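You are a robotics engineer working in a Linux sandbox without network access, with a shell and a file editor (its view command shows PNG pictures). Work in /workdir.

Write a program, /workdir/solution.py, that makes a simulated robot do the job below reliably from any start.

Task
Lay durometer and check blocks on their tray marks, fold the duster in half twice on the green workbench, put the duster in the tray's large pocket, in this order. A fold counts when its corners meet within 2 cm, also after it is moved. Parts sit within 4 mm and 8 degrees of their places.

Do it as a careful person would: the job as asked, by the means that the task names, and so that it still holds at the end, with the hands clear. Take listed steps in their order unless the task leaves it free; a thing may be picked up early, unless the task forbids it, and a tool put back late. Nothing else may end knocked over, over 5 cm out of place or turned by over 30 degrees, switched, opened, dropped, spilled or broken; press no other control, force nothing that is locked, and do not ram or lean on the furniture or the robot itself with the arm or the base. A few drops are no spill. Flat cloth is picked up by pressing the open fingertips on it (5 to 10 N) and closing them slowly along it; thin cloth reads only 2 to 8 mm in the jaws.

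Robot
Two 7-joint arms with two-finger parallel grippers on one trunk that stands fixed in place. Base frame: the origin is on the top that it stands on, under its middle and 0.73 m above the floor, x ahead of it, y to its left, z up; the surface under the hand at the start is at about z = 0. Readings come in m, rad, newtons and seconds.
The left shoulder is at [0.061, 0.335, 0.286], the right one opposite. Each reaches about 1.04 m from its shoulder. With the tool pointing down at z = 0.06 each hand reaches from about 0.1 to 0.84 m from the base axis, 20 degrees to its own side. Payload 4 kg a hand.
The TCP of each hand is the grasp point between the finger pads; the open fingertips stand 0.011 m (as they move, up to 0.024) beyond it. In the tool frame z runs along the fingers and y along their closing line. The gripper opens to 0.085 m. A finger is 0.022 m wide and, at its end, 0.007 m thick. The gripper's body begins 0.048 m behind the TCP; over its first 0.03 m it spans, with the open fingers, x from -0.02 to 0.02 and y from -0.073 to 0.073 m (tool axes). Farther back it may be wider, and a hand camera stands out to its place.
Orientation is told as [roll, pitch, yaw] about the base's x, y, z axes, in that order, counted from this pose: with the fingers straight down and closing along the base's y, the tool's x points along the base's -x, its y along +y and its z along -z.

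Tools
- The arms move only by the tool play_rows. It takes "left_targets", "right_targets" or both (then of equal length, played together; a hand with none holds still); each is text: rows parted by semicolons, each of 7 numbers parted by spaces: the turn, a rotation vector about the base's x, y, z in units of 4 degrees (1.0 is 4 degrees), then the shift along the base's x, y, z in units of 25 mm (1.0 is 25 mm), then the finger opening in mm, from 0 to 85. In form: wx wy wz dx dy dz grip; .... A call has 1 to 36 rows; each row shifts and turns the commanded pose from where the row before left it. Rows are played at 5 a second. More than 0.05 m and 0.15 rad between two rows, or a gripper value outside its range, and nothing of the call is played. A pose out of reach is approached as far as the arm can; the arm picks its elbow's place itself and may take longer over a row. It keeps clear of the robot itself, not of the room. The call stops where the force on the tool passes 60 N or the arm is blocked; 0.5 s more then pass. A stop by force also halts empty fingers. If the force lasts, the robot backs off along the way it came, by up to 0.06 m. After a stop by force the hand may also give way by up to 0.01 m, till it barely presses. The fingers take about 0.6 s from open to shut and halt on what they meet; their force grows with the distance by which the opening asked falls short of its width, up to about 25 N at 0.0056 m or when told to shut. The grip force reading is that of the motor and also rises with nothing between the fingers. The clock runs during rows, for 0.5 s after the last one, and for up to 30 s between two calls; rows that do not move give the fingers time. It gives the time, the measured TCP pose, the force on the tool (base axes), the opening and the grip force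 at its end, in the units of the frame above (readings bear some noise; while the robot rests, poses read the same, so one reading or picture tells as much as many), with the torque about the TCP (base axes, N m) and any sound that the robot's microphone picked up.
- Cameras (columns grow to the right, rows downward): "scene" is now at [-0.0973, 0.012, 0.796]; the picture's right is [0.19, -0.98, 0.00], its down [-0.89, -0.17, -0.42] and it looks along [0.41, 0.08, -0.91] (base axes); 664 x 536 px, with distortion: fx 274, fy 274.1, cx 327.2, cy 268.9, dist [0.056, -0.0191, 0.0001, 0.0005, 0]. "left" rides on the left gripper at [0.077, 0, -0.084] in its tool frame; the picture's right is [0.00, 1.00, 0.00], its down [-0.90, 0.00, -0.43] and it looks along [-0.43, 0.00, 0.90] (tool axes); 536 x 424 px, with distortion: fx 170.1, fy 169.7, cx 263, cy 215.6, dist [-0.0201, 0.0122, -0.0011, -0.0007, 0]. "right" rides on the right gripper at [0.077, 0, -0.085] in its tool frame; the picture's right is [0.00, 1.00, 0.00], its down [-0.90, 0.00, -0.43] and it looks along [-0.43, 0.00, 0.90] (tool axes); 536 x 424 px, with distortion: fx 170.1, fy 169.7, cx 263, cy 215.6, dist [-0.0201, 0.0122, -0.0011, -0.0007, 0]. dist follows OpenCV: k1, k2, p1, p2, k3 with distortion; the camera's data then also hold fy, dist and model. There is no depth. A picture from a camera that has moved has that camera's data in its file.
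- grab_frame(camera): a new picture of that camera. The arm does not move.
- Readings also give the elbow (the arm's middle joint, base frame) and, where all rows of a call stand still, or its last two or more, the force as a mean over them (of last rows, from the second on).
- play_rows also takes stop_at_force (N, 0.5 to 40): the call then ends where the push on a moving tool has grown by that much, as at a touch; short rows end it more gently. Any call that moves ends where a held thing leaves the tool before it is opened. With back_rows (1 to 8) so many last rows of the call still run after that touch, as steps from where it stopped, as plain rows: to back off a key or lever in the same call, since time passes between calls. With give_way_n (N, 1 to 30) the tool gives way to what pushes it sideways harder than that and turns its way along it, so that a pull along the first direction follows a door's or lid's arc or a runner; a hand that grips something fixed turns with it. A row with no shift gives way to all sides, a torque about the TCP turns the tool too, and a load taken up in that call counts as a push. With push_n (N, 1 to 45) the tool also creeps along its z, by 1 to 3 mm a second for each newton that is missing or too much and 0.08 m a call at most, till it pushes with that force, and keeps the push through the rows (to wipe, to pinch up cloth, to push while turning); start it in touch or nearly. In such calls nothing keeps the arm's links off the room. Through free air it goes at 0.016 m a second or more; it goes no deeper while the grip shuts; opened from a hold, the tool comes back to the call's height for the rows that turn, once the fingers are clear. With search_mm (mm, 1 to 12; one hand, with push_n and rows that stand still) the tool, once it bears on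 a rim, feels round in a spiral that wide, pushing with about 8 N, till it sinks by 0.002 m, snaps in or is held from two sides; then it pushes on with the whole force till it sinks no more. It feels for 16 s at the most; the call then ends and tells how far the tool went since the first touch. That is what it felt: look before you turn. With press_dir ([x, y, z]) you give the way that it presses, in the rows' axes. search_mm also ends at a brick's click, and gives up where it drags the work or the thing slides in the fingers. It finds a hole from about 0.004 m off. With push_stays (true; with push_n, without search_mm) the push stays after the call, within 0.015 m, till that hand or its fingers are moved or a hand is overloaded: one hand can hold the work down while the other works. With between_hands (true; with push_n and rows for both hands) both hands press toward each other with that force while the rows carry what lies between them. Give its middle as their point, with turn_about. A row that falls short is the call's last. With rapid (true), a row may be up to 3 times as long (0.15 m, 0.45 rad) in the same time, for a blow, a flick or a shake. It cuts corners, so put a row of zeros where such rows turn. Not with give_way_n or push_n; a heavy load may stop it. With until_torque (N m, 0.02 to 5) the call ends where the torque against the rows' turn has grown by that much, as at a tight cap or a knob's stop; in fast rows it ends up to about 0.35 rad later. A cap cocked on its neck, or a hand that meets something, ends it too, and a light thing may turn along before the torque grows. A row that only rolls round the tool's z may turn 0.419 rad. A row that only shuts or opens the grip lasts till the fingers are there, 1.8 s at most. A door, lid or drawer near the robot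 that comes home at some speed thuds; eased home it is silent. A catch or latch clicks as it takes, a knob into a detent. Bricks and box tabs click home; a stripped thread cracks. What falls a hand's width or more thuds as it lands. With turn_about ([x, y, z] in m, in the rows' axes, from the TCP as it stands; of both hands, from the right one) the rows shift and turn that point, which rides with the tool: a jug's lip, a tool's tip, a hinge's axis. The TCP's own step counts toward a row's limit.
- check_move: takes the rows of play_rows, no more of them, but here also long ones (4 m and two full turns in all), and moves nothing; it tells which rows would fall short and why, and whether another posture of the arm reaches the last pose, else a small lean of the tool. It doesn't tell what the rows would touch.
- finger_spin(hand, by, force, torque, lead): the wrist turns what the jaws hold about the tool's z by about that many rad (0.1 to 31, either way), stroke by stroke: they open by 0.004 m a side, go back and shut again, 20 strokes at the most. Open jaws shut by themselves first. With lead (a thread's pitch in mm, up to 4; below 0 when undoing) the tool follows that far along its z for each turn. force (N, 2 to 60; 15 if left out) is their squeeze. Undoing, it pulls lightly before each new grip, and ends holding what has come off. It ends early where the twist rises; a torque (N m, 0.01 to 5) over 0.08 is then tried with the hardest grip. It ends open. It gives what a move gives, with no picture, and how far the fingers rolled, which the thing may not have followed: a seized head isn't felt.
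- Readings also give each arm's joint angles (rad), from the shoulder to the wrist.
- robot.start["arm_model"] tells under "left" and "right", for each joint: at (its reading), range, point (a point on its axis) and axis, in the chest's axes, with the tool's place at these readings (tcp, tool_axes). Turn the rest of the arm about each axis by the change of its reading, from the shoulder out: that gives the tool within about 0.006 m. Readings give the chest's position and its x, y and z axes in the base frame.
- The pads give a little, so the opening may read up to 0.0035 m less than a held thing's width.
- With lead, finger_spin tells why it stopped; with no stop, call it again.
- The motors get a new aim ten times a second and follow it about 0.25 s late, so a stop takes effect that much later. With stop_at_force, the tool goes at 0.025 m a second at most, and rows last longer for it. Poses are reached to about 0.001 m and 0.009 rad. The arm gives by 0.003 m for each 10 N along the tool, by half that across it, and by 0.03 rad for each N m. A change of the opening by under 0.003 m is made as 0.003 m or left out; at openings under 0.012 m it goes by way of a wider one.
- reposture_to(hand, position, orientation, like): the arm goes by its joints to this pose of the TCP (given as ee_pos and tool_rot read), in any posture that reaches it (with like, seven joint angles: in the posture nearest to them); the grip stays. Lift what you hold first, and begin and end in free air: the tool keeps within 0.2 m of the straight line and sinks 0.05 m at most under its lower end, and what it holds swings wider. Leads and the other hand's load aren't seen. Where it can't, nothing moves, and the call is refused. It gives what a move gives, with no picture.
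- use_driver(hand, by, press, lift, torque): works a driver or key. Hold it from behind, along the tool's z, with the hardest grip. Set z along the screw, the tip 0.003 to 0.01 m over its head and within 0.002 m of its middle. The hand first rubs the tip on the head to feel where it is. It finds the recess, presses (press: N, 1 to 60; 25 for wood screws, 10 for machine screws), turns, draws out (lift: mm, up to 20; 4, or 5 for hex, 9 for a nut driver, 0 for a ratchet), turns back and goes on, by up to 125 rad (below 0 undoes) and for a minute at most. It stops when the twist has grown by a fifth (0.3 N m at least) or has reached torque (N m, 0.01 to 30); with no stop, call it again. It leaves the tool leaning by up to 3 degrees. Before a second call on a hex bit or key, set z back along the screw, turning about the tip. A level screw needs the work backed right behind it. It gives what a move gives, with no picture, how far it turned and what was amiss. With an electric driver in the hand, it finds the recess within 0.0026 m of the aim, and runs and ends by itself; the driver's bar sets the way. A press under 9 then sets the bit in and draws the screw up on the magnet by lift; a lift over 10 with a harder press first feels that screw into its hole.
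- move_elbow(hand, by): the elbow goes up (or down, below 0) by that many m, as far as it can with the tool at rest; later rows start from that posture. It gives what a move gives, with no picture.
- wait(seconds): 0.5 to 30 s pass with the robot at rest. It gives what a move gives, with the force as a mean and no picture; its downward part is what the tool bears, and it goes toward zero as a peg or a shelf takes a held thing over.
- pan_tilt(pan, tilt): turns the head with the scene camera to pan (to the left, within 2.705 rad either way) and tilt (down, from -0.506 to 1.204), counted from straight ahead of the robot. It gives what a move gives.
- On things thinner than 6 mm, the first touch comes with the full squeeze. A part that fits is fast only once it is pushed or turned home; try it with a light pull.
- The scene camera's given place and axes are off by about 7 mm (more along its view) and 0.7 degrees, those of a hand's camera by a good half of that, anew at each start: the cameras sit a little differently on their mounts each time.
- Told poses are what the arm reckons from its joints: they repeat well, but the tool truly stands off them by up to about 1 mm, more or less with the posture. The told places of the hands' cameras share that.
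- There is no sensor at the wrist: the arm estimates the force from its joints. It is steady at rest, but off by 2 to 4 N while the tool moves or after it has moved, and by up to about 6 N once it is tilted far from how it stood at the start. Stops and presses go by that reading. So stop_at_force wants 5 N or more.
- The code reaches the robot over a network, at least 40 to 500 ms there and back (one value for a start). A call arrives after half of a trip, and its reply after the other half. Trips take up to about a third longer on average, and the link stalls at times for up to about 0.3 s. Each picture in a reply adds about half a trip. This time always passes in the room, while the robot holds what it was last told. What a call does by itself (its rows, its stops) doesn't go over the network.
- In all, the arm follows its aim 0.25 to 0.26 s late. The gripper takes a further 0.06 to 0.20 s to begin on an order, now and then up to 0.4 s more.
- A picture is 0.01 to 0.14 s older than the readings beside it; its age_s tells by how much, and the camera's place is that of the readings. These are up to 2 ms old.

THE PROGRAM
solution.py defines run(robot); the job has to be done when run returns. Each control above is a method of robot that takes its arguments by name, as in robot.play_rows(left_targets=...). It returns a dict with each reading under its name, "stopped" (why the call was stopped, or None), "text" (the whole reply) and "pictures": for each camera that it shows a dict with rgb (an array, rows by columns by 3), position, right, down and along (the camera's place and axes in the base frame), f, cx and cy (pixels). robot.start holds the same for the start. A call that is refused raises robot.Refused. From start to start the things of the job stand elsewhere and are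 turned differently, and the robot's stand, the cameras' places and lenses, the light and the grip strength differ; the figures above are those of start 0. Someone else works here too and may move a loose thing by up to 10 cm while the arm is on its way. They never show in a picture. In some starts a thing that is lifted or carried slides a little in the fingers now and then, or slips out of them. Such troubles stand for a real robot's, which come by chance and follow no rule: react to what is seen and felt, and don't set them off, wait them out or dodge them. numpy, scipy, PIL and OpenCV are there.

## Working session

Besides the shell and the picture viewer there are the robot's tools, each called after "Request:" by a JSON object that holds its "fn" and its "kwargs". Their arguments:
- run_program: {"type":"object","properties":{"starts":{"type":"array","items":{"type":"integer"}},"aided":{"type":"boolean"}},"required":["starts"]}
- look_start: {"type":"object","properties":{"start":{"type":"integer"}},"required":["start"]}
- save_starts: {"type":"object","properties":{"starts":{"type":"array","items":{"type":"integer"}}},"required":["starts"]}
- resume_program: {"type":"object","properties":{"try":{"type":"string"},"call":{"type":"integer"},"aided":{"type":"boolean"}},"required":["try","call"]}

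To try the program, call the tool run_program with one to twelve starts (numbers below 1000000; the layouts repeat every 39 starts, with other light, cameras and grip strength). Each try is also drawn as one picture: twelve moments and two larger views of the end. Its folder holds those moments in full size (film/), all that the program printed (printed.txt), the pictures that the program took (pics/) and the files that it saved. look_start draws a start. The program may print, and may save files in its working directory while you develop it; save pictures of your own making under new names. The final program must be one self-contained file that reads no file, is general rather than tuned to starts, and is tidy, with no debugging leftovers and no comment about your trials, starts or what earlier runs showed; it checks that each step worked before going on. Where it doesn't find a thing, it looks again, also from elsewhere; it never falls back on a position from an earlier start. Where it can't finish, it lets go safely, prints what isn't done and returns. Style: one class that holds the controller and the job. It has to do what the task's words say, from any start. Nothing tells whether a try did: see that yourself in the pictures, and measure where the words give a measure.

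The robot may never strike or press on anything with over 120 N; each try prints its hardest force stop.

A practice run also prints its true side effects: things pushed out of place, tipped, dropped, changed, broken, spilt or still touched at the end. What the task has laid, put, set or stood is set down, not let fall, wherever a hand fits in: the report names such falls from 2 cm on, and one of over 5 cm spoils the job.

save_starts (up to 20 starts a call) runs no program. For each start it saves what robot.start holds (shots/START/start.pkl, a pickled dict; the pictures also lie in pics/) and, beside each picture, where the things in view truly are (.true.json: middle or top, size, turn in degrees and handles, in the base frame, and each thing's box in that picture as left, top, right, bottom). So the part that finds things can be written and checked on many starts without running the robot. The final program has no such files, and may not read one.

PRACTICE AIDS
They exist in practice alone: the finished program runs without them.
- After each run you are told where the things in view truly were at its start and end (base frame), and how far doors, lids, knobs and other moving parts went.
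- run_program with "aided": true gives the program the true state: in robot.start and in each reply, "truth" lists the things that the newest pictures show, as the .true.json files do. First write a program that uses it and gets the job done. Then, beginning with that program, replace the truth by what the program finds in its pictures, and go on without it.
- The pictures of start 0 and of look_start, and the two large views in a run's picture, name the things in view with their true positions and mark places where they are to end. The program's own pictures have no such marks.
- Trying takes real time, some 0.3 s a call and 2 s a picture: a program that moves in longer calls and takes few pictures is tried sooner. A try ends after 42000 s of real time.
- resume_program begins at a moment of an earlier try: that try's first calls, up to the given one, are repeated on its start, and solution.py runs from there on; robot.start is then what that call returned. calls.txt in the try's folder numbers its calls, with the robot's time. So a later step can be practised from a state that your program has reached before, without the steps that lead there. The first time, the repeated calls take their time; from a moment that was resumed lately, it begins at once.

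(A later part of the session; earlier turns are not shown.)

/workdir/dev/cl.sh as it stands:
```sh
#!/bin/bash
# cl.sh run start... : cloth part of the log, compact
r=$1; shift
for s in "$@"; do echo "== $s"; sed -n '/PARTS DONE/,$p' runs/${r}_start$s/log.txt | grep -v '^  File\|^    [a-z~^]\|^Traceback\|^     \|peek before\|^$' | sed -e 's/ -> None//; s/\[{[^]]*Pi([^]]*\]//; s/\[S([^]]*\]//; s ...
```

Request:
{"fn": "run_program", "kwargs": {"starts": [0,1,2,3,4,5,6,8,9,13,14,20], "aided": true}}

```text
start 0: the program ran to its end; ended at 276 s after 106 calls; force stops 0; side effects: hk gauge on the floor; hk yellow on the floor; hk red on the floor; hk blue on the floor; hk cloth is still touched; picture: runs/043_start0/film.png
truly, at the start (base frame, m): dial durometer middle [0.496, -0.39, 0.012], turned -127.0 degrees; check block middle [0.186, -0.348, 0.01], turned -147.0 degrees; check block middle [0.278, -0.361, 0.01], turned -57.0 degrees; check block middle [0.503, -0.263, 0.01], turned 106.0 degrees; duster middle [0.424, -0.053, 0.02], its own corners [[0.507, -0.083, 0.021], [0.476, 0.027, 0.001], [0.422, -0.005, 0.033], [0.398, -0.152, 0.001]], 25% lying open; green workbench top [0.27, 0.083, 0.0], turned 90.0 degrees; tray's large pocket top [0.367, 0.345, 0.008], turned 90.0 degrees; wooden kit tray middle [0.41, 0.345, 0.015], turned 90.0 degrees
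truly, at the end (base frame, m): check block middle [0.083, -1.472, -0.715], turned -78.0 degrees; duster middle [0.323, -0.066, 0.013], its own corners [[0.211, -0.038, 0.007], [0.426, -0.018, 0.001], [0.312, -0.081, 0.001], [0.402, -0.072, 0.012]], 18% lying open; green workbench top [0.27, 0.083, 0.0], turned 90.0 degrees; tray's large pocket top [0.367, 0.345, 0.008], turned 90.0 degrees; wooden kit tray middle [0.41, 0.345, 0.015], turned 90.0 degrees
truly, parts that move: stapler arm turns from 0 (shut) to 9 (open) degrees: -0 at the start, -0 to -0 on the way, -0 at the end
duster: it does not draw out
duster: it does not draw out
duster: it does not draw out
 hand in paths)
           ~~~~~~~~~^^^^^^^^^^^^^^^^^
  File "solution.py", line 1486, in limited
    if j.state['t'] > end: raise Enough()
                           ^^^^^^^^^^^^^^
<run_path>.Enough

start 1: the program ran to its end; ended at 275 s after 108 calls; force stops 0; side effects: hk yellow on the floor; hk red on the floor; hk blue on the floor; hk cloth is still touched; picture: runs/043_start1/film.png
truly, at the start (base frame, m): dial durometer middle [0.224, -0.268, 0.012], turned -125.0 degrees; check block middle [0.483, -0.281, 0.01], turned 13.0 degrees; check block middle [0.556, -0.268, 0.01], turned -35.0 degrees; check block middle [0.372, -0.202, 0.01], turned 148.0 degrees; duster middle [0.405, -0.043, 0.018], its own corners [[0.502, -0.046, 0.021], [0.406, 0.041, 0.001], [0.3, 0.073, 0.001], [0.411, -0.181, 0.001]], 36% lying open; green workbench top [0.27, 0.083, 0.0], turned 90.0 degrees; tray's large pocket top [0.367, 0.345, 0.008], turned 90.0 degrees; wooden kit tray middle [0.41, 0.345, 0.015], turned 90.0 degrees
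truly, at the end (base frame, m): dial durometer middle [0.22, -0.348, 0.012], turned -161.0 degrees; duster middle [0.397, -0.036, 0.004], its own corners [[0.481, -0.18, 0.001], [0.436, 0.131, 0.001], [0.485, 0.098, 0.005], [0.471, -0.172, 0.002]], 45% lying open; green workbench top [0.27, 0.083, 0.0], turned 90.0 degrees; tray's large pocket top [0.367, 0.345, 0.008], turned 90.0 degrees; wooden kit tray middle [0.41, 0.345, 0.015], turned 90.0 degrees
truly, parts that move: stapler arm turns from 0 (shut) to 9 (open) degrees: -0 at the start, -0 to -0 on the way, -0 at the end
 hand in paths)
           ~~~~~~~~~^^^^^^^^^^^^^^^^^
  File "solution.py", line 1486, in limited
    if j.state['t'] > end: raise Enough()
                           ^^^^^^^^^^^^^^
<run_path>.Enough

start 2: the program ran to its end; ended at 278 s after 97 calls; force stops 0; side effects: hk yellow on the floor; hk red on the floor; hk blue on the floor; hk cloth is still touched; picture: runs/043_start2/film.png
truly, at the start (base frame, m): dial durometer middle [0.191, -0.134, 0.012], turned -142.0 degrees; check block middle [0.419, -0.275, 0.01], turned 104.0 degrees; check block middle [0.329, -0.188, 0.01], turned -104.0 degrees; check block middle [0.331, -0.252, 0.01], turned -56.0 degrees; duster middle [0.338, 0.043, 0.019], its own corners [[0.427, 0.015, 0.016], [0.369, 0.114, 0.001], [0.335, 0.111, 0.022], [0.277, -0.044, 0.001]], 27% lying open; green workbench top [0.22, 0.133, 0.0], turned 90.0 degrees; tray's large pocket top [0.317, 0.395, 0.008], turned 90.0 degrees; wooden kit tray middle [0.36, 0.395, 0.015], turned 90.0 degrees
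truly, at the end (base frame, m): dial durometer middle [0.168, -0.207, 0.012], turned 177.0 degrees; duster middle [0.288, -0.108, 0.01], its own corners [[0.368, -0.091, 0.007], [0.277, -0.084, 0.003], [0.447, -0.167, 0.001], [0.313, -0.039, 0.001]], 34% lying open; green workbench top [0.22, 0.133, 0.0], turned 90.0 degrees; tray's large pocket top [0.317, 0.395, 0.008], turned 90.0 degrees; wooden kit tray middle [0.36, 0.395, 0.015], turned 90.0 degrees
truly, parts that move: stapler arm turns from 0 (shut) to 9 (open) degrees: -0 at the start, -0 to -0 on the way, -0 at the end
duster: its corner is not where it was expected
 hand in paths)
           ~~~~~~~~~^^^^^^^^^^^^^^^^^
  File "solution.py", line 1486, in limited
    if j.state['t'] > end: raise Enough()
                           ^^^^^^^^^^^^^^
<run_path>.Enough

start 3: the program ran to its end; ended at 268 s after 96 calls; force stops 0; side effects: hk gauge on the floor; hk red on the floor; hk blue on the floor; hk cloth is still touched; picture: runs/043_start3/film.png
truly, at the start (base frame, m): dial durometer middle [0.494, -0.393, 0.012], turned -132.0 degrees; check block middle [0.257, -0.625, 0.01], turned -8.0 degrees; check block middle [0.347, -0.488, 0.01], turned 139.0 degrees; check block middle [0.265, -0.446, 0.01], turned 168.0 degrees; duster middle [0.347, -0.229, 0.022], its own corners [[0.438, -0.24, 0.014], [0.325, -0.144, 0.001], [0.362, -0.191, 0.05], [0.364, -0.315, 0.001]], 24% lying open; green workbench top [0.27, -0.117, 0.0], turned 90.0 degrees; tray's large pocket top [0.367, 0.145, 0.008], turned 90.0 degrees; wooden kit tray middle [0.41, 0.145, 0.015], turned 90.0 degrees
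truly, at the end (base frame, m): dial durometer middle [-0.077, -0.31, -0.718], turned 0.0 degrees; check block middle [-0.053, -1.285, -0.715], turned 47.0 degrees; duster middle [0.351, -0.201, 0.012], its own corners [[0.515, -0.2, 0.007], [0.317, -0.258, 0.001], [0.226, -0.196, 0.001], [0.369, -0.14, 0.001]], 22% lying open; green workbench top [0.27, -0.117, 0.0], turned 90.0 degrees; tray's large pocket top [0.367, 0.145, 0.008], turned 90.0 degrees; wooden kit tray middle [0.41, 0.145, 0.015], turned 90.0 degrees
truly, parts that move: stapler arm turns from 0 (shut) to 9 (open) degrees: -0 at the start, -0 to -0 on the way, -0 at the end
duster: it does not draw out
 hand in paths)
           ~~~~~~~~~^^^^^^^^^^^^^^^^^
  File "solution.py", line 1486, in limited
    if j.state['t'] > end: raise Enough()
                           ^^^^^^^^^^^^^^
<run_path>.Enough

start 4: the program ran to its end; ended at 284 s after 103 calls; force stops 0; side effects: hk gauge on the floor; hk yellow on the floor; hk red on the floor; hk blue on the floor; picture: runs/043_start4/film.png
truly, at the start (base frame, m): dial durometer middle [0.403, -0.268, 0.012], turned 8.0 degrees; check block middle [0.3, -0.376, 0.01], turned -178.0 degrees; check block middle [0.396, -0.467, 0.01], turned -98.0 degrees; check block middle [0.167, -0.357, 0.01], turned 100.0 degrees; duster middle [0.303, -0.104, 0.02], its own corners [[0.389, -0.113, 0.023], [0.359, -0.02, 0.017], [0.257, 0.027, 0.002], [0.288, -0.201, 0.001]], 32% lying open; green workbench top [0.17, -0.017, 0.0], turned 90.0 degrees; tray's large pocket top [0.267, 0.245, 0.008], turned 90.0 degrees
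truly, at the end (base frame, m): check block middle [1.089, -1.074, -0.72], turned 82.0 degrees; duster middle [0.198, -0.198, 0.011], its own corners [[0.229, -0.22, 0.01], [0.322, -0.225, 0.008], [0.23, -0.016, 0.001], [0.184, -0.235, 0.026]], 31% lying open; green workbench top [0.17, -0.017, 0.0], turned 90.0 degrees; tray's large pocket top [0.267, 0.245, 0.008], turned 90.0 degrees; wooden kit tray middle [0.31, 0.245, 0.015], turned 90.0 degrees
duster: the fingers did not get onto it
 hand in paths)
           ~~~~~~~~~^^^^^^^^^^^^^^^^^
  File "solution.py", line 1486, in limited
    if j.state['t'] > end: raise Enough()
                           ^^^^^^^^^^^^^^
<run_path>.Enough

start 5: the program ran to its end; ended at 280 s after 105 calls; force stops 0; side effects: hk gauge on the floor; hk yellow on the floor; hk red on the floor; hk blue on the floor; picture: runs/043_start5/film.png
truly, at the start (base frame, m): dial durometer middle [0.396, -0.267, 0.012], turned -164.0 degrees; check block middle [0.279, -0.371, 0.01], turned 172.0 degrees; check block middle [0.433, -0.072, 0.01], turned 152.0 degrees; check block middle [0.513, -0.305, 0.01], turned 175.0 degrees; duster middle [0.301, 0.092, 0.02], its own corners [[0.393, 0.083, 0.004], [0.363, 0.17, 0.02], [0.298, 0.221, 0.003], [0.284, 0.012, 0.002]], 32% lying open; green workbench top [0.22, 0.133, 0.0], turned 90.0 degrees; tray's large pocket top [0.317, 0.395, 0.008], turned 90.0 degrees; wooden kit tray middle [0.36, 0.395, 0.015], turned 90.0 degrees
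truly, at the end (base frame, m): duster middle [0.317, -0.023, 0.009], its own corners [[0.471, -0.172, 0.002], [0.255, -0.112, 0.023], [0.28, 0.145, 0.001], [0.345, 0.09, 0.001]], 54% lying open; green workbench top [0.22, 0.133, 0.0], turned 90.0 degrees; tray's large pocket top [0.317, 0.395, 0.008], turned 90.0 degrees; wooden kit tray middle [0.36, 0.395, 0.015], turned 90.0 degrees
 hand in paths)
           ~~~~~~~~~^^^^^^^^^^^^^^^^^
  File "solution.py", line 1486, in limited
    if j.state['t'] > end: raise Enough()
                           ^^^^^^^^^^^^^^
<run_path>.Enough

start 6: the program ran to its end; ended at 279 s after 114 calls; force stops 0; side effects: hk gauge on the floor; hk yellow on the floor; hk red on the floor; hk blue on the floor; hk cloth is still touched; picture: runs/043_start6/film.png
truly, at the start (base frame, m): dial durometer middle [0.426, -0.451, 0.012], turned 30.0 degrees; check block middle [0.335, -0.345, 0.01], turned -139.0 degrees; check block middle [0.472, -0.536, 0.01], turned -126.0 degrees; check block middle [0.228, -0.381, 0.01], turned -108.0 degrees; duster middle [0.292, -0.188, 0.019], its own corners [[0.403, -0.204, 0.006], [0.301, -0.119, 0.001], [0.253, -0.069, 0.008], [0.282, -0.255, 0.003]], 31% lying open; green workbench top [0.22, -0.068, 0.0], turned 90.0 degrees; tray's large pocket top [0.317, 0.195, 0.008], turned 90.0 degrees; wooden kit tray middle [0.36, 0.195, 0.015], turned 90.0 degrees
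truly, at the end (base frame, m): duster middle [0.293, -0.137, 0.008], its own corners [[0.397, -0.141, 0.001], [0.281, -0.035, 0.0], [0.459, -0.141, 0.001], [0.247, -0.327, 0.017]], 42% lying open; green workbench top [0.22, -0.068, 0.0], turned 90.0 degrees; tray's large pocket top [0.317, 0.195, 0.008], turned 90.0 degrees; wooden kit tray middle [0.36, 0.195, 0.015], turned 90.0 degrees
duster: the hands were stopped
duster: it does not draw out
duster: it does not draw out
duster: it does not draw out
 hand in paths)
           ~~~~~~~~~^^^^^^^^^^^^^^^^^
  File "solution.py", line 1486, in limited
    if j.state['t'] > end: raise Enough()
                           ^^^^^^^^^^^^^^
<run_path>.Enough

start 8: the program ran to its end; ended at 268 s after 100 calls; force stops 1, the hardest at 61 N; side effects: hk gauge on the floor; hk blue on the floor; hk cloth is still touched; picture: runs/043_start8/film.png
truly, at the start (base frame, m): dial durometer middle [0.414, -0.071, 0.012], turned -19.0 degrees; check block middle [0.142, -0.119, 0.01], turned -116.0 degrees; check block middle [0.343, -0.361, 0.01], turned -8.0 degrees; check block middle [0.326, -0.256, 0.01], turned 65.0 degrees; duster middle [0.306, 0.076, 0.019], its own corners [[0.373, 0.022, 0.011], [0.369, 0.17, 0.022], [0.337, 0.142, 0.01], [0.275, -0.035, 0.001]], 27% lying open; green workbench top [0.17, 0.133, 0.0], turned 90.0 degrees; tray's large pocket top [0.267, 0.395, 0.008], turned 90.0 degrees; wooden kit tray middle [0.31, 0.395, 0.015], turned 90.0 degrees
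truly, at the end (base frame, m): 
duster: it does not draw out
duster: it does not draw out
duster: it does not draw out
 hand in paths)
           ~~~~~~~~~^^^^^^^^^^^^^^^^^
  File "solution.py", line 1486, in limited
    if j.state['t'] > end: raise Enough()
                           ^^^^^^^^^^^^^^
<run_path>.Enough

start 9: the program ran to its end; ended at 276 s after 109 calls; force stops 0; side effects: hk gauge on the floor; hk red on the floor; hk blue on the floor; hk cloth is still touched; picture: runs/043_start9/film.png
truly, at the start (base frame, m): dial durometer middle [0.375, -0.397, 0.012], turned 25.0 degrees; check block middle [0.139, -0.3, 0.01], turned -72.0 degrees; check block middle [0.428, -0.229, 0.01], turned 89.0 degrees; check block middle [0.355, -0.21, 0.01], turned -7.0 degrees; duster middle [0.274, 0.012, 0.019], its own corners [[0.351, -0.032, 0.028], [0.296, 0.082, 0.001], [0.253, 0.142, 0.006], [0.263, -0.067, 0.001]], 30% lying open; green workbench top [0.17, 0.083, 0.0], turned 90.0 degrees; tray's large pocket top [0.267, 0.345, 0.008], turned 90.0 degrees; wooden kit tray middle [0.31, 0.345, 0.015], turned 90.0 degrees
truly, at the end (base frame, m): check block middle [0.139, -0.3, 0.01], turned -72.0 degrees; check block middle [-0.195, -0.941, -0.72], turned 64.0 degrees; duster middle [0.364, -0.372, 0.018], its own corners [[0.342, -0.379, 0.019], [0.444, -0.395, 0.017], [0.333, -0.218, 0.008], [0.277, -0.393, 0.039]], 22% lying open; green workbench top [0.17, 0.083, 0.0], turned 90.0 degrees; tray's large pocket top [0.267, 0.345, 0.008], turned 90.0 degrees; wooden kit tray middle [0.31, 0.345, 0.015], turned 90.0 degrees
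the right arm keeps its posture: it found no way there; nothing moved
duster: it does not draw out
duster: it does not draw out
duster: it does not draw out
 hand in paths)
           ~~~~~~~~~^^^^^^^^^^^^^^^^^
  File "solution.py", line 1486, in limited
    if j.state['t'] > end: raise Enough()
                           ^^^^^^^^^^^^^^
<run_path>.Enough

start 13: the program ran to its end; ended at 276 s after 116 calls; force stops 0; side effects: hk gauge on the floor; hk yellow on the floor; hk red on the floor; hk blue on the floor; hk cloth is still touched; picture: runs/043_start13/film.png
truly, at the start (base frame, m): dial durometer middle [0.394, -0.573, 0.012], turned -22.0 degrees; check block middle [0.238, -0.598, 0.01], turned 136.0 degrees; check block middle [0.252, -0.418, 0.01], turned 124.0 degrees; check block middle [0.44, -0.437, 0.01], turned -34.0 degrees; duster middle [0.269, -0.259, 0.021], its own corners [[0.355, -0.272, 0.021], [0.279, -0.18, 0.001], [0.308, -0.208, 0.048], [0.229, -0.349, 0.001]], 24% lying open; green workbench top [0.17, -0.117, 0.0], turned 90.0 degrees; tray's large pocket top [0.267, 0.145, 0.008], turned 90.0 degrees; wooden kit tray middle [0.31, 0.145, 0.015], turned 90.0 degrees
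truly, at the end (base frame, m): duster middle [0.361, 0.001, 0.361], its own corners [[0.47, -0.008, 0.253], [0.366, 0.02, 0.44], [0.396, -0.005, 0.488], [0.342, -0.029, 0.188]], 10% lying open; green workbench top [0.17, -0.117, 0.0], turned 90.0 degrees; tray's large pocket top [0.267, 0.145, 0.008], turned 90.0 degrees; wooden kit tray middle [0.31, 0.145, 0.015], turned 90.0 degrees
duster: it does not draw out
duster: it does not draw out
duster: it does not draw out
 hand in paths)
           ~~~~~~~~~^^^^^^^^^^^^^^^^^
  File "solution.py", line 1486, in limited
    if j.state['t'] > end: raise Enough()
                           ^^^^^^^^^^^^^^
<run_path>.Enough

start 14: the program ran to its end; ended at 272 s after 100 calls; force stops 0; side effects: hk gauge on the floor; hk yellow on the floor; hk red on the floor; hk cloth is still touched; picture: runs/043_start14/film.png
truly, at the start (base frame, m): dial durometer middle [0.415, -0.364, 0.012], turned -81.0 degrees; check block middle [0.394, -0.274, 0.01], turned 26.0 degrees; check block middle [0.168, -0.395, 0.01], turned -73.0 degrees; check block middle [0.347, -0.456, 0.01], turned 66.0 degrees; duster middle [0.378, -0.036, 0.021], its own corners [[0.463, -0.039, 0.008], [0.362, 0.07, 0.002], [0.31, 0.082, 0.006], [0.411, -0.123, 0.001]], 29% lying open; green workbench top [0.22, 0.033, 0.0], turned 90.0 degrees; tray's large pocket top [0.317, 0.295, 0.008], turned 90.0 degrees; wooden kit tray middle [0.36, 0.295, 0.015], turned 90.0 degrees
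truly, at the end (base frame, m): check block middle [0.4, -1.291, -0.715], turned 169.0 degrees; check block middle [0.347, -0.456, 0.01], turned 66.0 degrees; duster middle [0.275, -0.054, 0.01], its own corners [[0.214, -0.192, 0.044], [0.24, 0.047, 0.024], [0.268, 0.137, 0.001], [0.402, -0.012, 0.001]], 38% lying open; green workbench top [0.22, 0.033, 0.0], turned 90.0 degrees; tray's large pocket top [0.317, 0.295, 0.008], turned 90.0 degrees; wooden kit tray middle [0.36, 0.295, 0.015], turned 90.0 degrees
truly, parts that move: stapler arm turns from 0 (shut) to 9 (open) degrees: -0 at the start, -0 to -0 on the way, -0 at the end
 hand in paths)
           ~~~~~~~~~^^^^^^^^^^^^^^^^^
  File "solution.py", line 1486, in limited
    if j.state['t'] > end: raise Enough()
                           ^^^^^^^^^^^^^^
<run_path>.Enough

start 20: the program ran to its end; ended at 279 s after 99 calls; force stops 0; side effects: hk gauge on the floor; hk yellow on the floor; hk red on the floor; hk blue on the floor; hk cloth is still touched; picture: runs/043_start20/film.png
truly, at the start (base frame, m): dial durometer middle [0.474, -0.214, 0.012], turned 73.0 degrees; check block middle [0.433, -0.378, 0.01], turned 65.0 degrees; check block middle [0.369, -0.187, 0.01], turned -65.0 degrees; check block middle [0.503, -0.341, 0.01], turned -62.0 degrees; duster middle [0.253, -0.005, 0.022], its own corners [[0.336, -0.011, 0.025], [0.258, 0.085, 0.001], [0.28, 0.043, 0.064], [0.234, -0.109, 0.002]], 25% lying open; green workbench top [0.22, 0.133, 0.0], turned 90.0 degrees; tray's large pocket top [0.317, 0.395, 0.008], turned 90.0 degrees; wooden kit tray middle [0.36, 0.395, 0.015], turned 90.0 degrees
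truly, at the end (base frame, m): check block middle [1.245, -0.749, -0.715], turned -3.0 degrees; duster middle [0.356, 0.115, 0.309], its own corners [[0.407, 0.133, 0.465], [0.339, 0.095, 0.185], [0.386, 0.087, 0.106], [0.371, 0.133, 0.282]], 12% lying open; green workbench top [0.22, 0.133, 0.0], turned 90.0 degrees; tray's large pocket top [0.317, 0.395, 0.008], turned 90.0 degrees; wooden kit tray middle [0.36, 0.395, 0.015], turned 90.0 degrees
 hand in paths)
           ~~~~~~~~~^^^^^^^^^^^^^^^^^
  File "solution.py", line 1486, in limited
    if j.state['t'] > end: raise Enough()
                           ^^^^^^^^^^^^^^
<run_path>.Enough
```

```bash
cd /workdir; W=200 dev/cl.sh 043 0 1 2 | grep -v "^[0-9]* whole"
```

```text
== 0
PARTS DONE 0.066 59.0 1.5707963267948966 0.0 0.005
52 sheet [[0.42, -0.062]] -> E0.25 B((411 -49) (195 178) a35) view2 (507 -83 21) (476 27 1) (422 -5 33) (398 -152 1) open 0.25 top 0.055 gaps 21(-54 -32 32) max 70
61 gather  l(420 439 219) w85.1 r(354 -67 26) w2.9
71 trail [E0.25 0.3000] 
84 gather  l(308 -200 27) w3.5 r(360 -380 54) w2.9
92 tauten [0.4200] -> 0.2554 l(420 50 363) w3.2 r(420 -211 365) w3.5
105 sheet [[0.4, -0.08]] -> E0.38 B((336 -73) (225 310) a-5) view7 (399 -7 1) (252 93 2) (449 -98 1) (254 -146 1) open 0.38 top 0.031 gaps  max 0
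105 drape [] -> E0.38 
105 best_side [E0.38] 
113 gather  l(420 439 220) w40.3 r(310 -169 26) w4.5
122 trail [E0.38 1.6000] 
134 gather  l(321 -175 26) w4.5 r(359 -380 53) w3.5
140 tauten [0.4200] -> 0.2167 l(420 32 363) w4.5 r(420 -191 365) w4.0
reposture right [-0.089, 0.11, -1.148, 1.871, 0.105, 1.23, -1.089] [0.075, 0.075, -0.948, 1.874, 0.061, 1.227, -1.04] 1.6000000000000227
156 sheet [[0.4, -0.08]] -> E0.35 B((305 -88) (201 281) a-13) view12 (389 -56 1) (248 71 2) (384 -123 1) (225 -138 1) open 0.34 top 0.038 gaps 20(-5 -67 0) max 67
156 drape [] -> E0.35 
166 gather  l(420 440 221) w40.3 r(346 -107 26) w5.1
175 trail [E0.35 2.9000] 
175 drape [] SETBACK it does not draw out
186 put_down [] 
194 sheet [[0.383, -0.089]] -> E0.19 B((381 -75) (190 147) a2) view17 (316 -77 20) (435 -79 1) (301 -69 1) (349 -55 2) open 0.19 top 0.057 gaps 20(-15 8 -19) 30(33 22 -18) 32(48 14 1) max 50
202 gather  l(420 440 220) w50.4 r(397 -44 27) w4.0
211 trail [E0.19 4.2000] 
211 drape [] SETBACK it does not draw out
221 put_down [] 
230 sheet [[0.359, -0.044]] -> E0.19 B((345 -45) (180 155) a18) view22 (320 -95 23) (409 50 4) (283 -33 1) (439 -60 23) open 0.19 top 0.066 gaps 20(-37 62 -22) max 75
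240 gather  l(420 440 220) w50.4 r(344 -30 28) w3.5
249 trail [E0.19 5.5000] 
249 drape [] SETBACK it does not draw out
260 put_down [] 
269 sheet [[0.325, -0.064]] -> E0.18 B((334 -54) (193 158) a20) view27 (212 -19 1) (423 -9 1) (307 -77 1) (396 -65 14) open 0.19 top 0.059 gaps 31(-27 -56 13) max 63
<run_path>.Enough
done 276.0 2005.9625346660614
== 1
PARTS DONE 0.066 59.0 0.0 0.0 0.005
reposture right [0.009, 0.445, -1.194, 1.648, 0.428, 1.349, -1.265] [0.138, 0.346, -0.937, 1.649, 0.291, 1.302, -1.124] 1.3999999999999986
51 sheet [[0.377, -0.046]] -> E0.36 B((380 -50) (236 230) a-20) view2 (502 -46 21) (406 41 1) (300 73 1) (411 -181 1) open 0.36 top 0.066 gaps  max 0
60 gather  l(419 440 220) w85.3 r(312 -66 26) w1.9
69 trail [E0.36 0.3000] 
81 gather  l(377 -155 26) w1.9 r(361 -380 54) w1.9
86 tauten [0.4200] -> 0.2446 l(420 46 363) w1.9 r(420 -204 364) w1.9
99 sheet [[0.4, -0.08]] -> E0.46 B((311 -94) (258 274) a-27) view7 (477 -31 1) (307 54 13) (389 -170 5) (338 -141 11) open 0.44 top 0.037 gaps 32(-51 29 6) max 58
99 drape [] -> E0.46 
99 best_side [E0.46] 
106 gather  l(419 439 219) w40.0 r(330 -181 27) w4.3
116 trail [E0.46 1.6000] 
129 gather  l(277 -205 27) w2.5 r(361 -380 53) w2.5
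  SHORT t 132.8 None []
134 tauten [0.4200] -> 0.1716 l(412 12 362) w1.9 r(420 -167 370) w2.5
reposture right [-0.08, 0.368, -1.101, 1.681, 0.346, 1.307, -1.087] [0.065, 0.29, -0.855, 1.684, 0.234, 1.274, -0.969] 1.4000000000000057
148 sheet [[0.4, -0.08]] -> E0.51 B((375 -93) (314 226) a-1) view11 (531 -17 1) (227 -5 1) (294 -197 50) (400 -147 7) open 0.49 top 0.05 gaps  max 0
148 drape [] -> E0.51 
148 best_side [E0.51] 
162 gather  l(420 440 220) w40.0 r(458 -112 25) w1.9
171 trail [E0.51 2.9000] 
184 gather  l(336 -96 26) w1.9 r(361 -379 54) w1.9
189 tauten [0.4200] -> 0.3007 l(418 73 363) w2.5 r(421 -234 365) w1.9
202 sheet [[0.4, -0.08]] -> E0.55 B((290 -90) (308 316) a-30) view16 (346 -283 1) (487 -50 1) (233 105 17) (373 -102 2) open 0.54 top 0.034 gaps  max 0
202 drape [] -> E0.55 
202 best_side [E0.55] -> Sd((490 -48) (342 -297) in149 W L290) 
215 gather  l(413 -49 25) w1.9 r(305 -229 26) w4.7
230 sheet [[0.4, -0.03]] -> E0.81 B((379 -35) (276 341) a-1) view18 (317 -183 2) (294 116 2) (512 128 8) (499 -208 3) open 0.76 top 0.025 gaps  max 0
230 turn_over [E0.55 Sd((490 -48) (342 -297) in149 W L290)] -> E0.81 
230 best_side [E0.81] -> Sd((517 132) (502 -207) in177 W L340) 
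234 corner  -> C(509 127 in-134 a90 b1) view19 (317 -183 2) (294 116 2) (512 128 8) (499 -208 3) open 0.76 top 0.025
234 corner  -> C(495 -203 in131 a92 b1) view20 (317 -183 2) (294 116 2) (512 128 8) (499 -208 3) open 0.76 top 0.025
239 gather  l(446 115 26) w4.7 r(432 -186 26) w2.5
248 corner  -> C(446 131 in-132 a93 b3) view21 (452 -199 1) (448 132 1) (300 128 99) (295 -189 77) open 0.53 top 0.129
248 corner  -> C(452 -196 in136 a88 b3) view22 (452 -199 1) (448 132 1) (300 128 99) (296 -189 78) open 0.53 top 0.13
248 lower_side [Sd((460 135) (460 -195) in-180 W L330)] -> Sd((446 131) (452 -196) in-179 W L328) 
250 corner  -> C(410 162 in-94 a116 b26) view23 (457 -200 1) (445 132 1) (408 124 54) (406 -192 33) open 0.46 top 0.085
250 corner  -> C(426 -202 in94 a5 b491) view24 (457 -200 1) (445 132 1) (408 124 54) (406 -192 33) open 0.46 top 0.085
250 lower_side [Sd((446 131) (452 -196) in-179 W L328)] 
259 spread  l(441 116 79) w59.2 r(446 -183 76) w59.2
259 fold_once [Sd((517 132) (502 -207) in177 W L340)] -> Sd((446 131) (452 -196) in-179 W L328) 
261 corner  -> C(471 121 in-141 a118 b19) view26 (464 -200 1) (430 135 1) (473 121 2) (456 -198 2) open 0.45 top 0.023
261 corner  -> C(468 -190 in141 a83 b5) view27 (464 -200 1) (430 135 1) (473 121 2) (456 -198 2) open 0.45 top 0.023
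265 sheet [[0.369, -0.034] 0.2000] -> E0.48 B((399 -38) (177 352) a4) view28 (464 -200 1) (430 135 1) (473 121 2) (456 -198 2) open 0.45 top 0.023 gaps 21(43 -14 1) 30(-8 2 1) max 45
275 gather  l(348 -42 20) w59.5 r(464 -34 27) w7.1
<run_path>.Enough
done 274.9 1829.3163208961487
== 2
PARTS DONE 0.066 59.0 0.0 1.0 0.005
53 sheet [[0.314, 0.042]] -> E0.26 B((327 34) (216 188) a-25) view2 (427 15 16) (369 114 1) (335 111 22) (277 -44 1) open 0.27 top 0.066 gaps 21(-34 -3 21) max 40
64 gather  l(421 440 220) w85.1 r(247 21 26) w1.9
74 trail [E0.26 0.3000] 
86 gather  l(347 -145 26) w1.9 r(360 -380 55) w1.9
91 tauten [0.4200] -> 0.2367 l(418 42 361) w1.9 r(421 -201 365) w1.9
reposture right [-0.182, 0.415, -1.316, 1.73, 0.414, 1.321, -1.218] [0.075, 0.243, -0.85, 1.73, 0.188, 1.257, -0.967] 2.200000000000003
106 sheet [[0.375, -0.08]] -> E0.53 B((281 -102) (293 289) a-28) view7 (179 28 1) (477 -45 1) (332 -275 1) (296 -147 1) open 0.54 top 0.044 gaps  max 0
106 drape [] -> E0.53 
106 best_side [E0.53] -> Sd((190 124) (472 -46) in-121 - L330) 
120 gather  l(212 34 25) w1.9 r(391 -74 25) w1.9
136 sheet [[0.371, -0.03]] -> E0.63 B((335 -52) (259 323) a6) view9 (249 94 1) (311 -162 1) (470 -204 1) (371 91 1) open 0.63 top 0.037 gaps  max 0
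136 turn_over [E0.53 Sd((190 124) (472 -46) in-121 - L330)] -> E0.63 
136 best_side [E0.63] -> Sd((391 115) (466 -199) in-167 W L323) 
141 corner  -> C(398 108 in-110 a85 b5) view10 (249 94 1) (311 -162 1) (470 -204 1) (371 91 1) open 0.63 top 0.037
141 corner  -> C(468 -204 in134 a91 b2) view11 (249 94 1) (311 -162 1) (470 -204 1) (371 91 1) open 0.63 top 0.037
147 gather  l(340 80 26) w2.6 r(404 -203 25) w2.6
156 corner  SETBACK its corner is not where it was expected
156 lower_side [Sd((460 135) (460 -195) in-180 W L330)] SETBACK its corner is not where it was expected
156 fold_once [Sd((391 115) (466 -199) in-167 W L323)] SETBACK its corner is not where it was expected
162 put_down [] 
reposture right [-1.255, -0.651, -1.484, 1.691, -0.646, 1.527, -0.175] [0.119, 0.365, -1.124, 1.693, 0.34, 1.304, -1.314] 4.400000000000006
175 sheet [[0.334, -0.029]] -> E0.27 B((349 -28) (123 291) a-5) view15 (406 62 1) (401 -165 1) (327 -168 24) (379 80 12) open 0.29 top 0.05 gaps 21(-74 -3 23) 30(-27 18 11) max 77
185 gather  l(420 441 220) w49.9 r(392 42 26) w3.5
194 trail [E0.27 4.2000] 
208 gather  l(332 -190 26) w1.6 r(360 -380 54) w1.9
216 tauten [0.4200] -> 0.2501 l(419 48 363) w1.6 r(420 -209 365) w1.9
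reposture right [-0.14, 0.361, -1.206, 1.724, 0.342, 1.302, -1.143] [0.079, 0.241, -0.841, 1.728, 0.182, 1.26, -0.963] 1.799999999999983
reposture right [0.075, 0.035, -0.887, 1.899, 0.031, 1.215, -0.972] [0.075, 0.037, -0.887, 1.899, 0.031, 1.216, -0.97] 1.0
233 sheet [[0.375, -0.08]] -> E0.37 B((253 -119) (236 264) a43) view20 (376 -145 1) (250 58 4) (431 -139 1) (226 -168 24) open 0.38 top 0.061 gaps 20(55 6 0) max 55
233 drape [] -> E0.37 
242 gather  l(422 440 221) w39.7 r(229 -64 26) w2.6
252 trail [E0.37 5.5000] 
266 gather  l(263 -236 26) w1.9 r(360 -381 54) w2.6
272 tauten [0.4200] -> 0.1807 l(418 16 362) w1.9 r(420 -172 366) w2.6
<run_path>.Enough
done 277.2 1904.1142070293427
```

```bash
cd /workdir; for s in 3 4 5 6 8 9 13 14 20; do W=170 dev/cl.sh 043 $s | grep -v "^[0-9]* whole\|reposture\|trail \[\|drape \[\] ->\|put_down\|turn_over\|Enough\|^done" | sed 's/ gaps.*//; s/l(4[12][0-9] 4[34][0-9] 2[12][0-9]) w[0-9.]*//; s/sheet \[[^>]*> /sheet /' ; done
```

```text
== 3
PARTS DONE 0.066 59.0 1.5707963267948966 0.0 0.005
46 sheet E0.23 B((339 -229) (159 215) a-40) view2 (438 -240 14) (325 -144 1) (362 -191 50) (364 -315 1) open 0.24 top 0.061
55 gather   r(296 -225 26) w4.7
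78 gather  l(360 -211 26) w1.5 r(361 -420 53) w2.7
84 tauten [0.4200] -> 0.2329 l(419 -80 363) w1.5 r(420 -319 363) w3.2
106 sheet E0.41 B((309 -192) (258 289) a42) view7 (314 -5 4) (467 -171 1) (282 -364 2) (374 -282 1) open 0.42 top 0.037
106 best_side [E0.41] 
116 gather   r(332 -319 26) w10.5
139 gather  l(304 -121 26) w5.3 r(360 -420 54) w8.5
146 tauten [0.4200] -> 0.3237 l(418 -34 362) w1.5 r(420 -364 364) w8.8
162 sheet E0.45 B((344 -207) (210 389) a-2) view12 (276 -6 1) (449 -273 1) (326 -345 2) (454 -194 1) open 0.47 top 0.034
162 best_side [E0.45] 
172 gather   r(395 -228 26) w3.5
197 gather  l(274 -237 26) w3.5 r(360 -420 54) w3.2
204 tauten [0.4200] -> 0.2164 l(420 -87 364) w1.5 r(420 -310 364) w2.7
220 sheet E0.41 B((305 -277) (160 433) a39) view17 (467 -434 1) (252 -288 2) (190 -85 1) (310 -341 1) open 0.43 top 0.034
220 best_side [E0.41] 
230 gather   r(333 -236 26) w10.0
239 drape [] SETBACK it does not draw out
259 sheet E0.19 B((366 -215) (251 139) a-12) view22 (489 -184 1) (320 -262 2) (237 -196 1) (381 -146 1) open 0.2 top 0.054
268 gather   r(351 -183 28) w2.0
== 4
PARTS DONE 0.066 59.0 1.5707963267948966 0.0 0.005
57 sheet E0.31 B((282 -94) (194 220) a-38) view2 
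67 gather   r(219 -117 26) w4.0
90 gather  l(298 -164 26) w1.6 r(360 -412 54) w2.0
96 tauten [0.4200] -> 0.2780 l(419 -10 362) w1.6 r(420 -294 364) w2.3
115 sheet E0.56 B((227 -172) (291 304) a-28) view7 (175 28 6) (410 -146 1) (308 -340 1) (119 -180 10) open 0.55 top 0.039
115 best_side [E0.56] 
124 gather   r(305 -246 25) w2.0
148 gather  l(273 -171 26) w2.3 r(360 -413 53) w2.0
154 tauten [0.4200] -> 0.2639 l(419 -18 363) w2.3 r(421 -288 363) w2.0
173 sheet E0.66 B((237 -162) (262 325) a-15) view12 (407 -46 1) (302 -302 1) (253 -261 1) (198 -13 11) open 0.65 top 0.03
173 best_side [E0.66] -> Sd((402 -47) (327 -320) in165 W L284) 
180 corner  -> C(412 -48 in-149 a97 b3) view13 (407 -46 1) (302 -302 1) (253 -261 1) (198 -13 11) open 0.65 top 0.03
180 corner  -> C(326 -323 in131 a116 b5) view14 (407 -46 1) (302 -302 1) (253 -261 1) (198 -13 11) open 0.65 top 0.03
187 gather  l(347 -43 25) w11.2 r(270 -286 27) w2.0
196 corner  -> C(481 -20 in-142 a96 b9) view15 (289 4 109) (287 -311 92) (429 -351 1) (459 -24 15) open 0.55 top 0.13
196 corner  -> C(425 -348 in126 a90 b3) view16 (289 4 109) (287 -311 92) (429 -351 1) (459 -24 15) open 0.55 top 0.13
196 lower_side [Sd((460 28) (460 -302) in-180 W L330)] -> Sd((481 -20) (425 -348) in170 W L333) 
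199 corner  -> C(456 34 in-95 a45 b16) view17 (428 -37 64) (369 -346 46) (443 -353 1) (452 -25 15) open 0.43 top 0.085
199 corner  -> C(437 -352 in119 a63 b22) view18 (428 -37 65) (369 -346 46) (443 -353 1) (452 -25 15) open 0.43 top 0.085
199 lower_side [Sd((481 -20) (425 -348) in170 W L333)] 
  SHORT t 203.8 stopped in row 3 (left hand): the held thing left the tool; the commanded pose is now the measured one []
204 spread  SETBACK the fingers did not get onto it
204 fold_once [Sd((402 -47) (327 -320) in165 W L284)] SETBACK the fingers did not get onto it
226 sheet E0.34 B((385 -168) (221 277) a-5) view23 (508 -88 1) (339 -182 12) (489 -290 10) (450 -38 11) open 0.35 top 0.048
235 gather   r(434 -93 26) w2.9
258 gather  l(412 -198 25) w1.6 r(360 -412 54) w2.9
265 tauten [0.4200] -> 0.2367 l(418 -31 362) w1.6 r(420 -274 363) w2.9
== 5
PARTS DONE 0.066 59.0 0.0 1.0 0.005
53 sheet E0.33 B((284 100) (206 224) a-45) view2 (393 83 4) (363 170 20) (298 221 3) (284 12 2) open 0.32 top 0.06
62 gather   r(218 79 26) w2.1
84 gather  l(360 -121 26) w2.1 r(360 -379 54) w2.1
90 tauten [0.4200] -> 0.2848 l(419 66 362) w2.1 r(419 -226 364) w2.5
104 sheet E0.37 B((310 -82) (213 305) a-6) view7 (416 -61 1) (251 45 1) (377 -112 32) (241 -150 1) open 0.36 top 0.032
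112 gather   r(284 -175 27) w7.2
132 gather  l(350 -182 26) w2.1 r(359 -380 54) w2.9
138 tauten [0.4200] -> 0.2011 l(419 23 364) w2.1 r(419 -184 364) w2.9
152 sheet E0.34 B((238 -106) (247 251) a33) view12 (402 -146 1) (237 2 1) (329 -137 2) (219 -150 1) open 0.33 top 0.038
161 gather   r(368 -127 26) w1.5
182 gather  l(358 -24 26) w2.1 r(360 -381 54) w1.5
188 tauten [0.4200] -> 0.3777 l(418 112 362) w2.1 r(420 -272 363) w1.5
201 sheet E0.50 B((242 -59) (336 317) a-45) view17 (250 -276 1) (448 -71 22) (220 153 1) (289 26 1) open 0.48 top 0.034
201 best_side [E0.50] -> Sd((250 182) (457 -75) in-141 - L330) 
213 gather  l(250 111 24) w2.5 r(371 -73 26) w2.1
229 sheet E0.55 B((317 -51) (223 379) a8) view20 (431 -226 3) (290 -167 23) (237 127 6) (346 88 1) open 0.53 top 0.041
229 best_side [E0.55] -> Sd((349 90) (438 -226) in-164 W L328) 
239 gather  l(300 19 26) w1.5 r(359 -191 26) w2.1
254 sheet E0.67 B((345 -26) (267 333) a-1) view22 (272 -192 1) (428 -104 19) (476 132 3) (284 126 2) open 0.62 top 0.034
254 best_side [E0.67] -> Sd((479 135) (467 -195) in178 - L330) 
264 gather  l(412 82 25) w2.1 r(404 -136 26) w2.5
280 sheet E0.58 B((347 -13) (259 330) a1) view24 (471 -172 2) (255 -112 23) (280 145 1) (345 90 1) open 0.54 top 0.041
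== 6
PARTS DONE 0.066 59.0 0.0 1.0 0.005
52 sheet E0.30 B((286 -198) (222 211) a-24) view2 
60 gather   r(232 -140 26) w3.6
83 gather  l(400 -173 25) w2.1 r(361 -413 54) w2.1
92 tauten [0.4200] -> 0.3271 l(418 13 362) w2.5 r(421 -320 363) w2.9
106 sheet E0.20 B((273 -140) (101 396) a-2) view7 (225 54 4) (256 -94 2) (291 -310 41) (257 -82 1) open 0.21 top 0.044
114 gather   r(265 -136 30) w8.4
  SHORT t 115.1 stopped in row 3 (right hand): the held thing left the tool; the commanded pose is now the measured one []
128 sheet E0.19 B((287 -126) (145 341) a-8) view10 
137 gather   r(273 -139 28) w7.6
146 drape [] SETBACK it does not draw out
164 sheet E0.16 B((370 -161) (215 170) a25) view15 
172 gather   r(377 -148 26) w5.5
182 drape [] SETBACK it does not draw out
199 sheet E0.19 B((333 -182) (268 168) a-4) view20 
208 gather   r(294 -123 29) w3.2
219 drape [] SETBACK it does not draw out
236 sheet E0.17 B((361 -147) (236 144) a11) view25 
244 gather   r(308 -184 28) w5.1
267 gather  l(314 -142 29) w6.8 r(361 -413 55) w2.5
274 tauten [0.4200] -> 0.3008 l(418 1 358) w3.6 r(420 -307 363) w2.5
== 8
PARTS DONE 0.066 59.0 1.5707963267948966 0.0 0.005
51 sheet E0.28 B((310 72) (237 168) a41) view2 (373 22 11) (369 170 22) (337 142 10) (275 -35 1) open 0.27 top 0.061
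61 gather   r(225 47 26) w3.7
83 gather  l(380 -131 26) w4.1 r(360 -380 54) w1.9
89 tauten [0.4200] -> 0.2695 l(419 58 362) w2.2 r(420 -218 364) w1.9
106 sheet E0.42 B((197 -76) (249 297) a42) view7 (336 -48 1) (169 109 1) (372 -110 1) (198 -141 12) open 0.41 top 0.036
106 best_side [E0.42] -> Sd((205 169) (377 -113) in-149 - L330) 
120 gather  l(182 78 26) w12.6 r(292 -100 26) w4.1
140 sheet E0.32 B((213 -72) (212 338) a34) view10 (232 -136 11) (177 96 34) (208 -197 1) (388 -147 1) open 0.32 top 0.041
151 gather   r(273 -76 27) w8.5
161 drape [] SETBACK it does not draw out
181 sheet E0.23 B((374 -62) (253 171) a-11) view15 (247 -15 3) (480 -116 1) (467 10 1) (369 1 1) open 0.24 top 0.064
189 gather   r(396 -30 29) w2.2
199 drape [] SETBACK it does not draw out
218 sheet E0.21 B((345 -45) (200 167) a25) view20 
228 gather   r(351 -34 28) w8.1
237 drape [] SETBACK it does not draw out
257 sheet E0.18 B((328 -25) (176 153) a-27) view25 
268 gather   r(285 -48 28) w8.5
== 9
PARTS DONE 0.066 59.0 0.0 0.0 0.005
48 sheet E0.29 B((254 9) (208 206) a-37) view2 (351 -32 28) (296 82 1) (253 142 6) (263 -67 1) open 0.3 top 0.066
56 gather   r(186 -4 25) w2.7
78 gather  l(321 -133 26) w2.0 r(359 -379 54) w2.7
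86 tauten [0.4200] -> 0.3080 l(418 77 364) w2.0 r(420 -238 363) w3.6
103 sheet E0.41 B((282 -81) (226 322) a1) view7 (399 -59 1) (194 62 1) (324 -120 17) (217 -133 1) open 0.41 top 0.028
103 best_side [E0.41] 
112 gather   r(280 -197 26) w3.6
135 gather  l(368 -154 26) w2.7 r(360 -380 54) w3.2
141 tauten [0.4200] -> 0.2229 l(419 36 365) w2.4 r(420 -194 365) w3.6
154 sheet E0.39 B((193 -83) (226 294) a44) view12 (367 -124 6) (159 94 1) (273 -126 3) (231 -132 1) open 0.4 top 0.049
154 best_side [E0.39] -> Sd((170 145) (365 -122) in-144 - L330) 
172 gather  l(181 72 24) w2.7 r(279 -115 26) w4.0
190 sheet E0.32 B((258 -43) (221 290) a12) view15 (269 -185 4) (195 103 1) (166 -152 1) (352 -161 7) open 0.34 top 0.035
197 gather   r(267 -57 26) w5.2
206 drape [] SETBACK it does not draw out
223 sheet E0.18 B((351 -32) (152 146) a-36) view20 (406 -71 2) (344 71 27) (360 -24 1) (427 -42 23) open 0.19 top 0.062
231 gather   r(329 -2 30) w14.4
240 drape [] SETBACK it does not draw out
257 sheet E0.16 B((339 -43) (192 137) a31) view25 (322 -65 3) (384 64 8) (389 -26 1) (370 -101 19) open 0.17 top 0.062
266 gather   r(291 -55 30) w8.4
276 drape [] SETBACK it does not draw out
<run_path>.Setback: it does not draw out
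During handling of the above exception, another exception occurred:
== 13
PARTS DONE 0.066 59.0 1.5707963267948966 1.0 0.005
50 sheet E0.23 B((266 -265) (153 210) a-30) view2 (355 -272 21) (279 -180 1) (308 -208 48) (229 -349 1) open 0.24 top 0.062
60 gather   r(290 -215 27) w4.8
68 drape [] SETBACK it does not draw out
85 sheet E0.22 B((373 -234) (219 146) a11) view7 (476 -166 1) (301 -193 1) (337 -222 33) (290 -285 1) open 0.23 top 0.058
93 gather   r(367 -270 27) w2.4
102 drape [] SETBACK it does not draw out
119 sheet E0.20 B((331 -219) (201 169) a-2) view12 (440 -147 1) (311 -155 1) (301 -168 43) (358 -261 1) open 0.21 top 0.062
128 gather   r(344 -204 27) w6.9
137 drape [] SETBACK it does not draw out
155 sheet E0.21 B((335 -181) (178 189) a13) view17 (424 -262 1) (422 -144 1) (303 -108 2) (331 -263 1) open 0.22 top 0.053
163 gather   r(357 -153 25) w5.6
184 gather  l(342 -218 27) w1.5 r(361 -419 54) w2.4
194 tauten [0.4200] -> 0.3042 l(417 -79 363) w1.5 r(419 -390 363) w2.4
215 sheet E0.52 B((219 -259) (270 302) a-30) view22 (403 -221 1) (214 -328 5) (276 -331 3) (181 -109 1) open 0.52 top 0.033
215 best_side [E0.52] 
223 gather   r(184 -108 26) w3.2
243 gather  l(307 -170 26) w2.8 r(360 -419 54) w3.2
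247 tauten [0.4200] -> 0.2506 l(418 -107 362) w2.8 r(420 -364 364) w3.2
264 sheet E0.54 B((216 -219) (272 292) a40) view27 (417 -247 1) (183 -68 1) (231 -110 26) (199 -364 6) open 0.54 top 0.042
264 best_side [E0.54] 
272 gather   r(195 -114 25) w2.4
== 14
PARTS DONE 0.066 59.0 1.5707963267948966 1.0 0.005
43 sheet E0.28 B((356 -26) (204 188) a-12) view2 (463 -39 8) (362 70 2) (310 82 6) (411 -123 1) open 0.29 top 0.063
53 gather   r(297 -42 26) w2.4
75 gather  l(388 -140 26) w2.0 r(360 -380 54) w2.4
81 tauten [0.4200] -> 0.2547 l(419 50 362) w2.0 r(421 -211 363) w2.4
96 sheet E0.53 B((275 -90) (246 321) a43) view7 (244 107 1) (464 -128 1) (351 -181 1) (211 -67 1) open 0.53 top 0.037
96 best_side [E0.53] -> Sd((240 113) (462 -131) in-138 - L330) 
109 gather  l(244 42 25) w4.8 r(377 -134 25) w1.6
126 sheet E0.63 B((329 -38) (265 322) a7) view9 (269 117 1) (282 -201 2) (480 -182 1) (429 44 2) open 0.63 top 0.035
126 best_side [E0.63] -> Sd((417 90) (478 -179) in-167 W L276) 
130 corner  -> C(418 88 in-122 a93 b1) view10 (269 117 1) (282 -201 2) (480 -182 1) (429 44 2) open 0.63 top 0.035
130 corner  -> C(478 -180 in143 a87 b2) view11 (269 117 1) (282 -201 2) (480 -182 1) (429 44 2) open 0.63 top 0.035
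137 gather  l(361 60 26) w6.8 r(414 -179 26) w2.4
146 corner  -> C(475 78 in-139 a85 b7) view12 (454 25 1) (450 -184 1) (285 -181 108) (301 52 107) open 0.46 top 0.132
146 corner  -> C(450 -178 in134 a89 b6) view13 (454 25 1) (450 -184 1) (285 -181 108) (301 52 107) open 0.46 top 0.132
146 lower_side [Sd((460 124) (460 -206) in-180 W L330)] 
  SHORT t 154.4 None []
159 spread  l(496 79 79) w59.2 r(495 -162 76) w58.8
159 lay_back [-0.0409 0.2413] 
159 fold_once [Sd((417 90) (478 -179) in-167 W L276)] 
168 sheet E0.80 B((367 -36) (337 280) a-1) view16 (201 50 3) (208 -171 10) (526 -182 1) (499 49 6) open 0.81 top 0.026
180 wipe [right [0.197, -0.174] [0.776, 0.631]] 
184 sheet E0.76 B((359 -47) (329 277) a-0) view17 (200 32 3) (200 -184 9) (501 -192 1) (511 38 2) open 0.77 top 0.02
184 best_side [E0.76] -> Sd((523 85) (500 -186) in175 W L272) 
188 corner  -> C(521 77 in-138 a89 b4) view18 (200 32 3) (200 -184 9) (501 -192 1) (511 38 2) open 0.77 top 0.02
188 corner  -> C(500 -188 in131 a90 b7) view19 (200 32 3) (200 -184 9) (501 -192 1) (511 38 2) open 0.77 top 0.02
196 gather  l(458 67 26) w2.8 r(439 -169 26) w10.8
205 corner  -> C(468 92 in-137 a89 b6) view20 (456 47 1) (465 -174 1) (284 -175 95) (285 56 115) open 0.48 top 0.139
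205 corner  -> C(464 -168 in137 a83 b7) view21 (456 47 1) (465 -174 1) (284 -175 95) (286 56 115) open 0.48 top 0.139
205 lower_side [Sd((460 124) (460 -206) in-180 W L330)] 
218 spread  l(496 77 75) w58.8 r(495 -158 76) w59.2
218 lay_back [-0.0409 0.2336] 
218 fold_once [Sd((523 85) (500 -186) in175 W L272)] 
227 sheet E0.79 B((368 -36) (328 282) a-1) view24 (205 59 5) (204 -172 9) (525 -171 1) (526 52 2) open 0.8 top 0.023
229 sheet E0.79 B((368 -36) (329 282) a-1) view25 (205 59 5) (204 -172 9) (525 -171 1) (526 52 2) open 0.8 top 0.023
238 gather   r(248 83 26) w2.4
260 gather  l(376 -133 27) w1.6 r(359 -380 54) w2.4
266 tauten [0.4200] -> 0.2563 l(419 52 362) w1.6 r(421 -211 364) w2.4
== 20
PARTS DONE 0.066 59.0 0.0 0.0 0.005
53 sheet E0.24 B((247 -14) (149 228) a-27) view2 
63 gather   r(202 -27 28) w3.3
87 gather  l(441 -196 26) w3.6 r(360 -379 54) w2.6
93 tauten [0.4200] -> 0.2096 l(418 29 362) w3.3 r(420 -188 365) w3.3
107 sheet E0.32 B((269 -104) (291 224) a-42) view7 (203 50 4) (452 -121 1) (306 -262 1) (291 -112 1) open 0.35 top 0.049
114 gather   r(306 -213 26) w5.0
138 gather  l(376 -91 27) w5.0 r(360 -380 54) w2.0
144 tauten [0.4200] -> 0.3023 l(418 75 363) w2.6 r(421 -233 365) w2.0
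159 sheet E0.30 B((292 -74) (185 366) a7) view12 (176 61 1) (382 -25 4) (256 -275 1) (312 -43 1) open 0.34 top 0.044
169 gather   r(326 -77 26) w5.6
192 gather  l(464 -246 26) w5.6 r(360 -380 53) w2.6
198 tauten [0.4200] -> 0.1599 l(418 6 365) w4.3 r(419 -161 368) w2.6
214 sheet E0.22 B((263 -126) (131 336) a7) view17 (227 -1 1) (297 -187 2) (334 -299 1) (276 -128 5) open 0.25 top 0.046
223 gather   r(291 -82 29) w5.9
246 gather  l(312 -192 27) w8.9 r(360 -380 53) w1.7
252 tauten [0.4200] -> 0.1938 l(416 23 365) w2.6 r(421 -178 366) w1.7
265 sheet E0.54 B((327 -104) (246 300) a11) view22 (313 8 15) (314 -250 13) (478 -231 2) (412 -34 1) open 0.56 top 0.03
265 best_side [E0.54] 
274 gather   r(245 -11 27) w4.3
```

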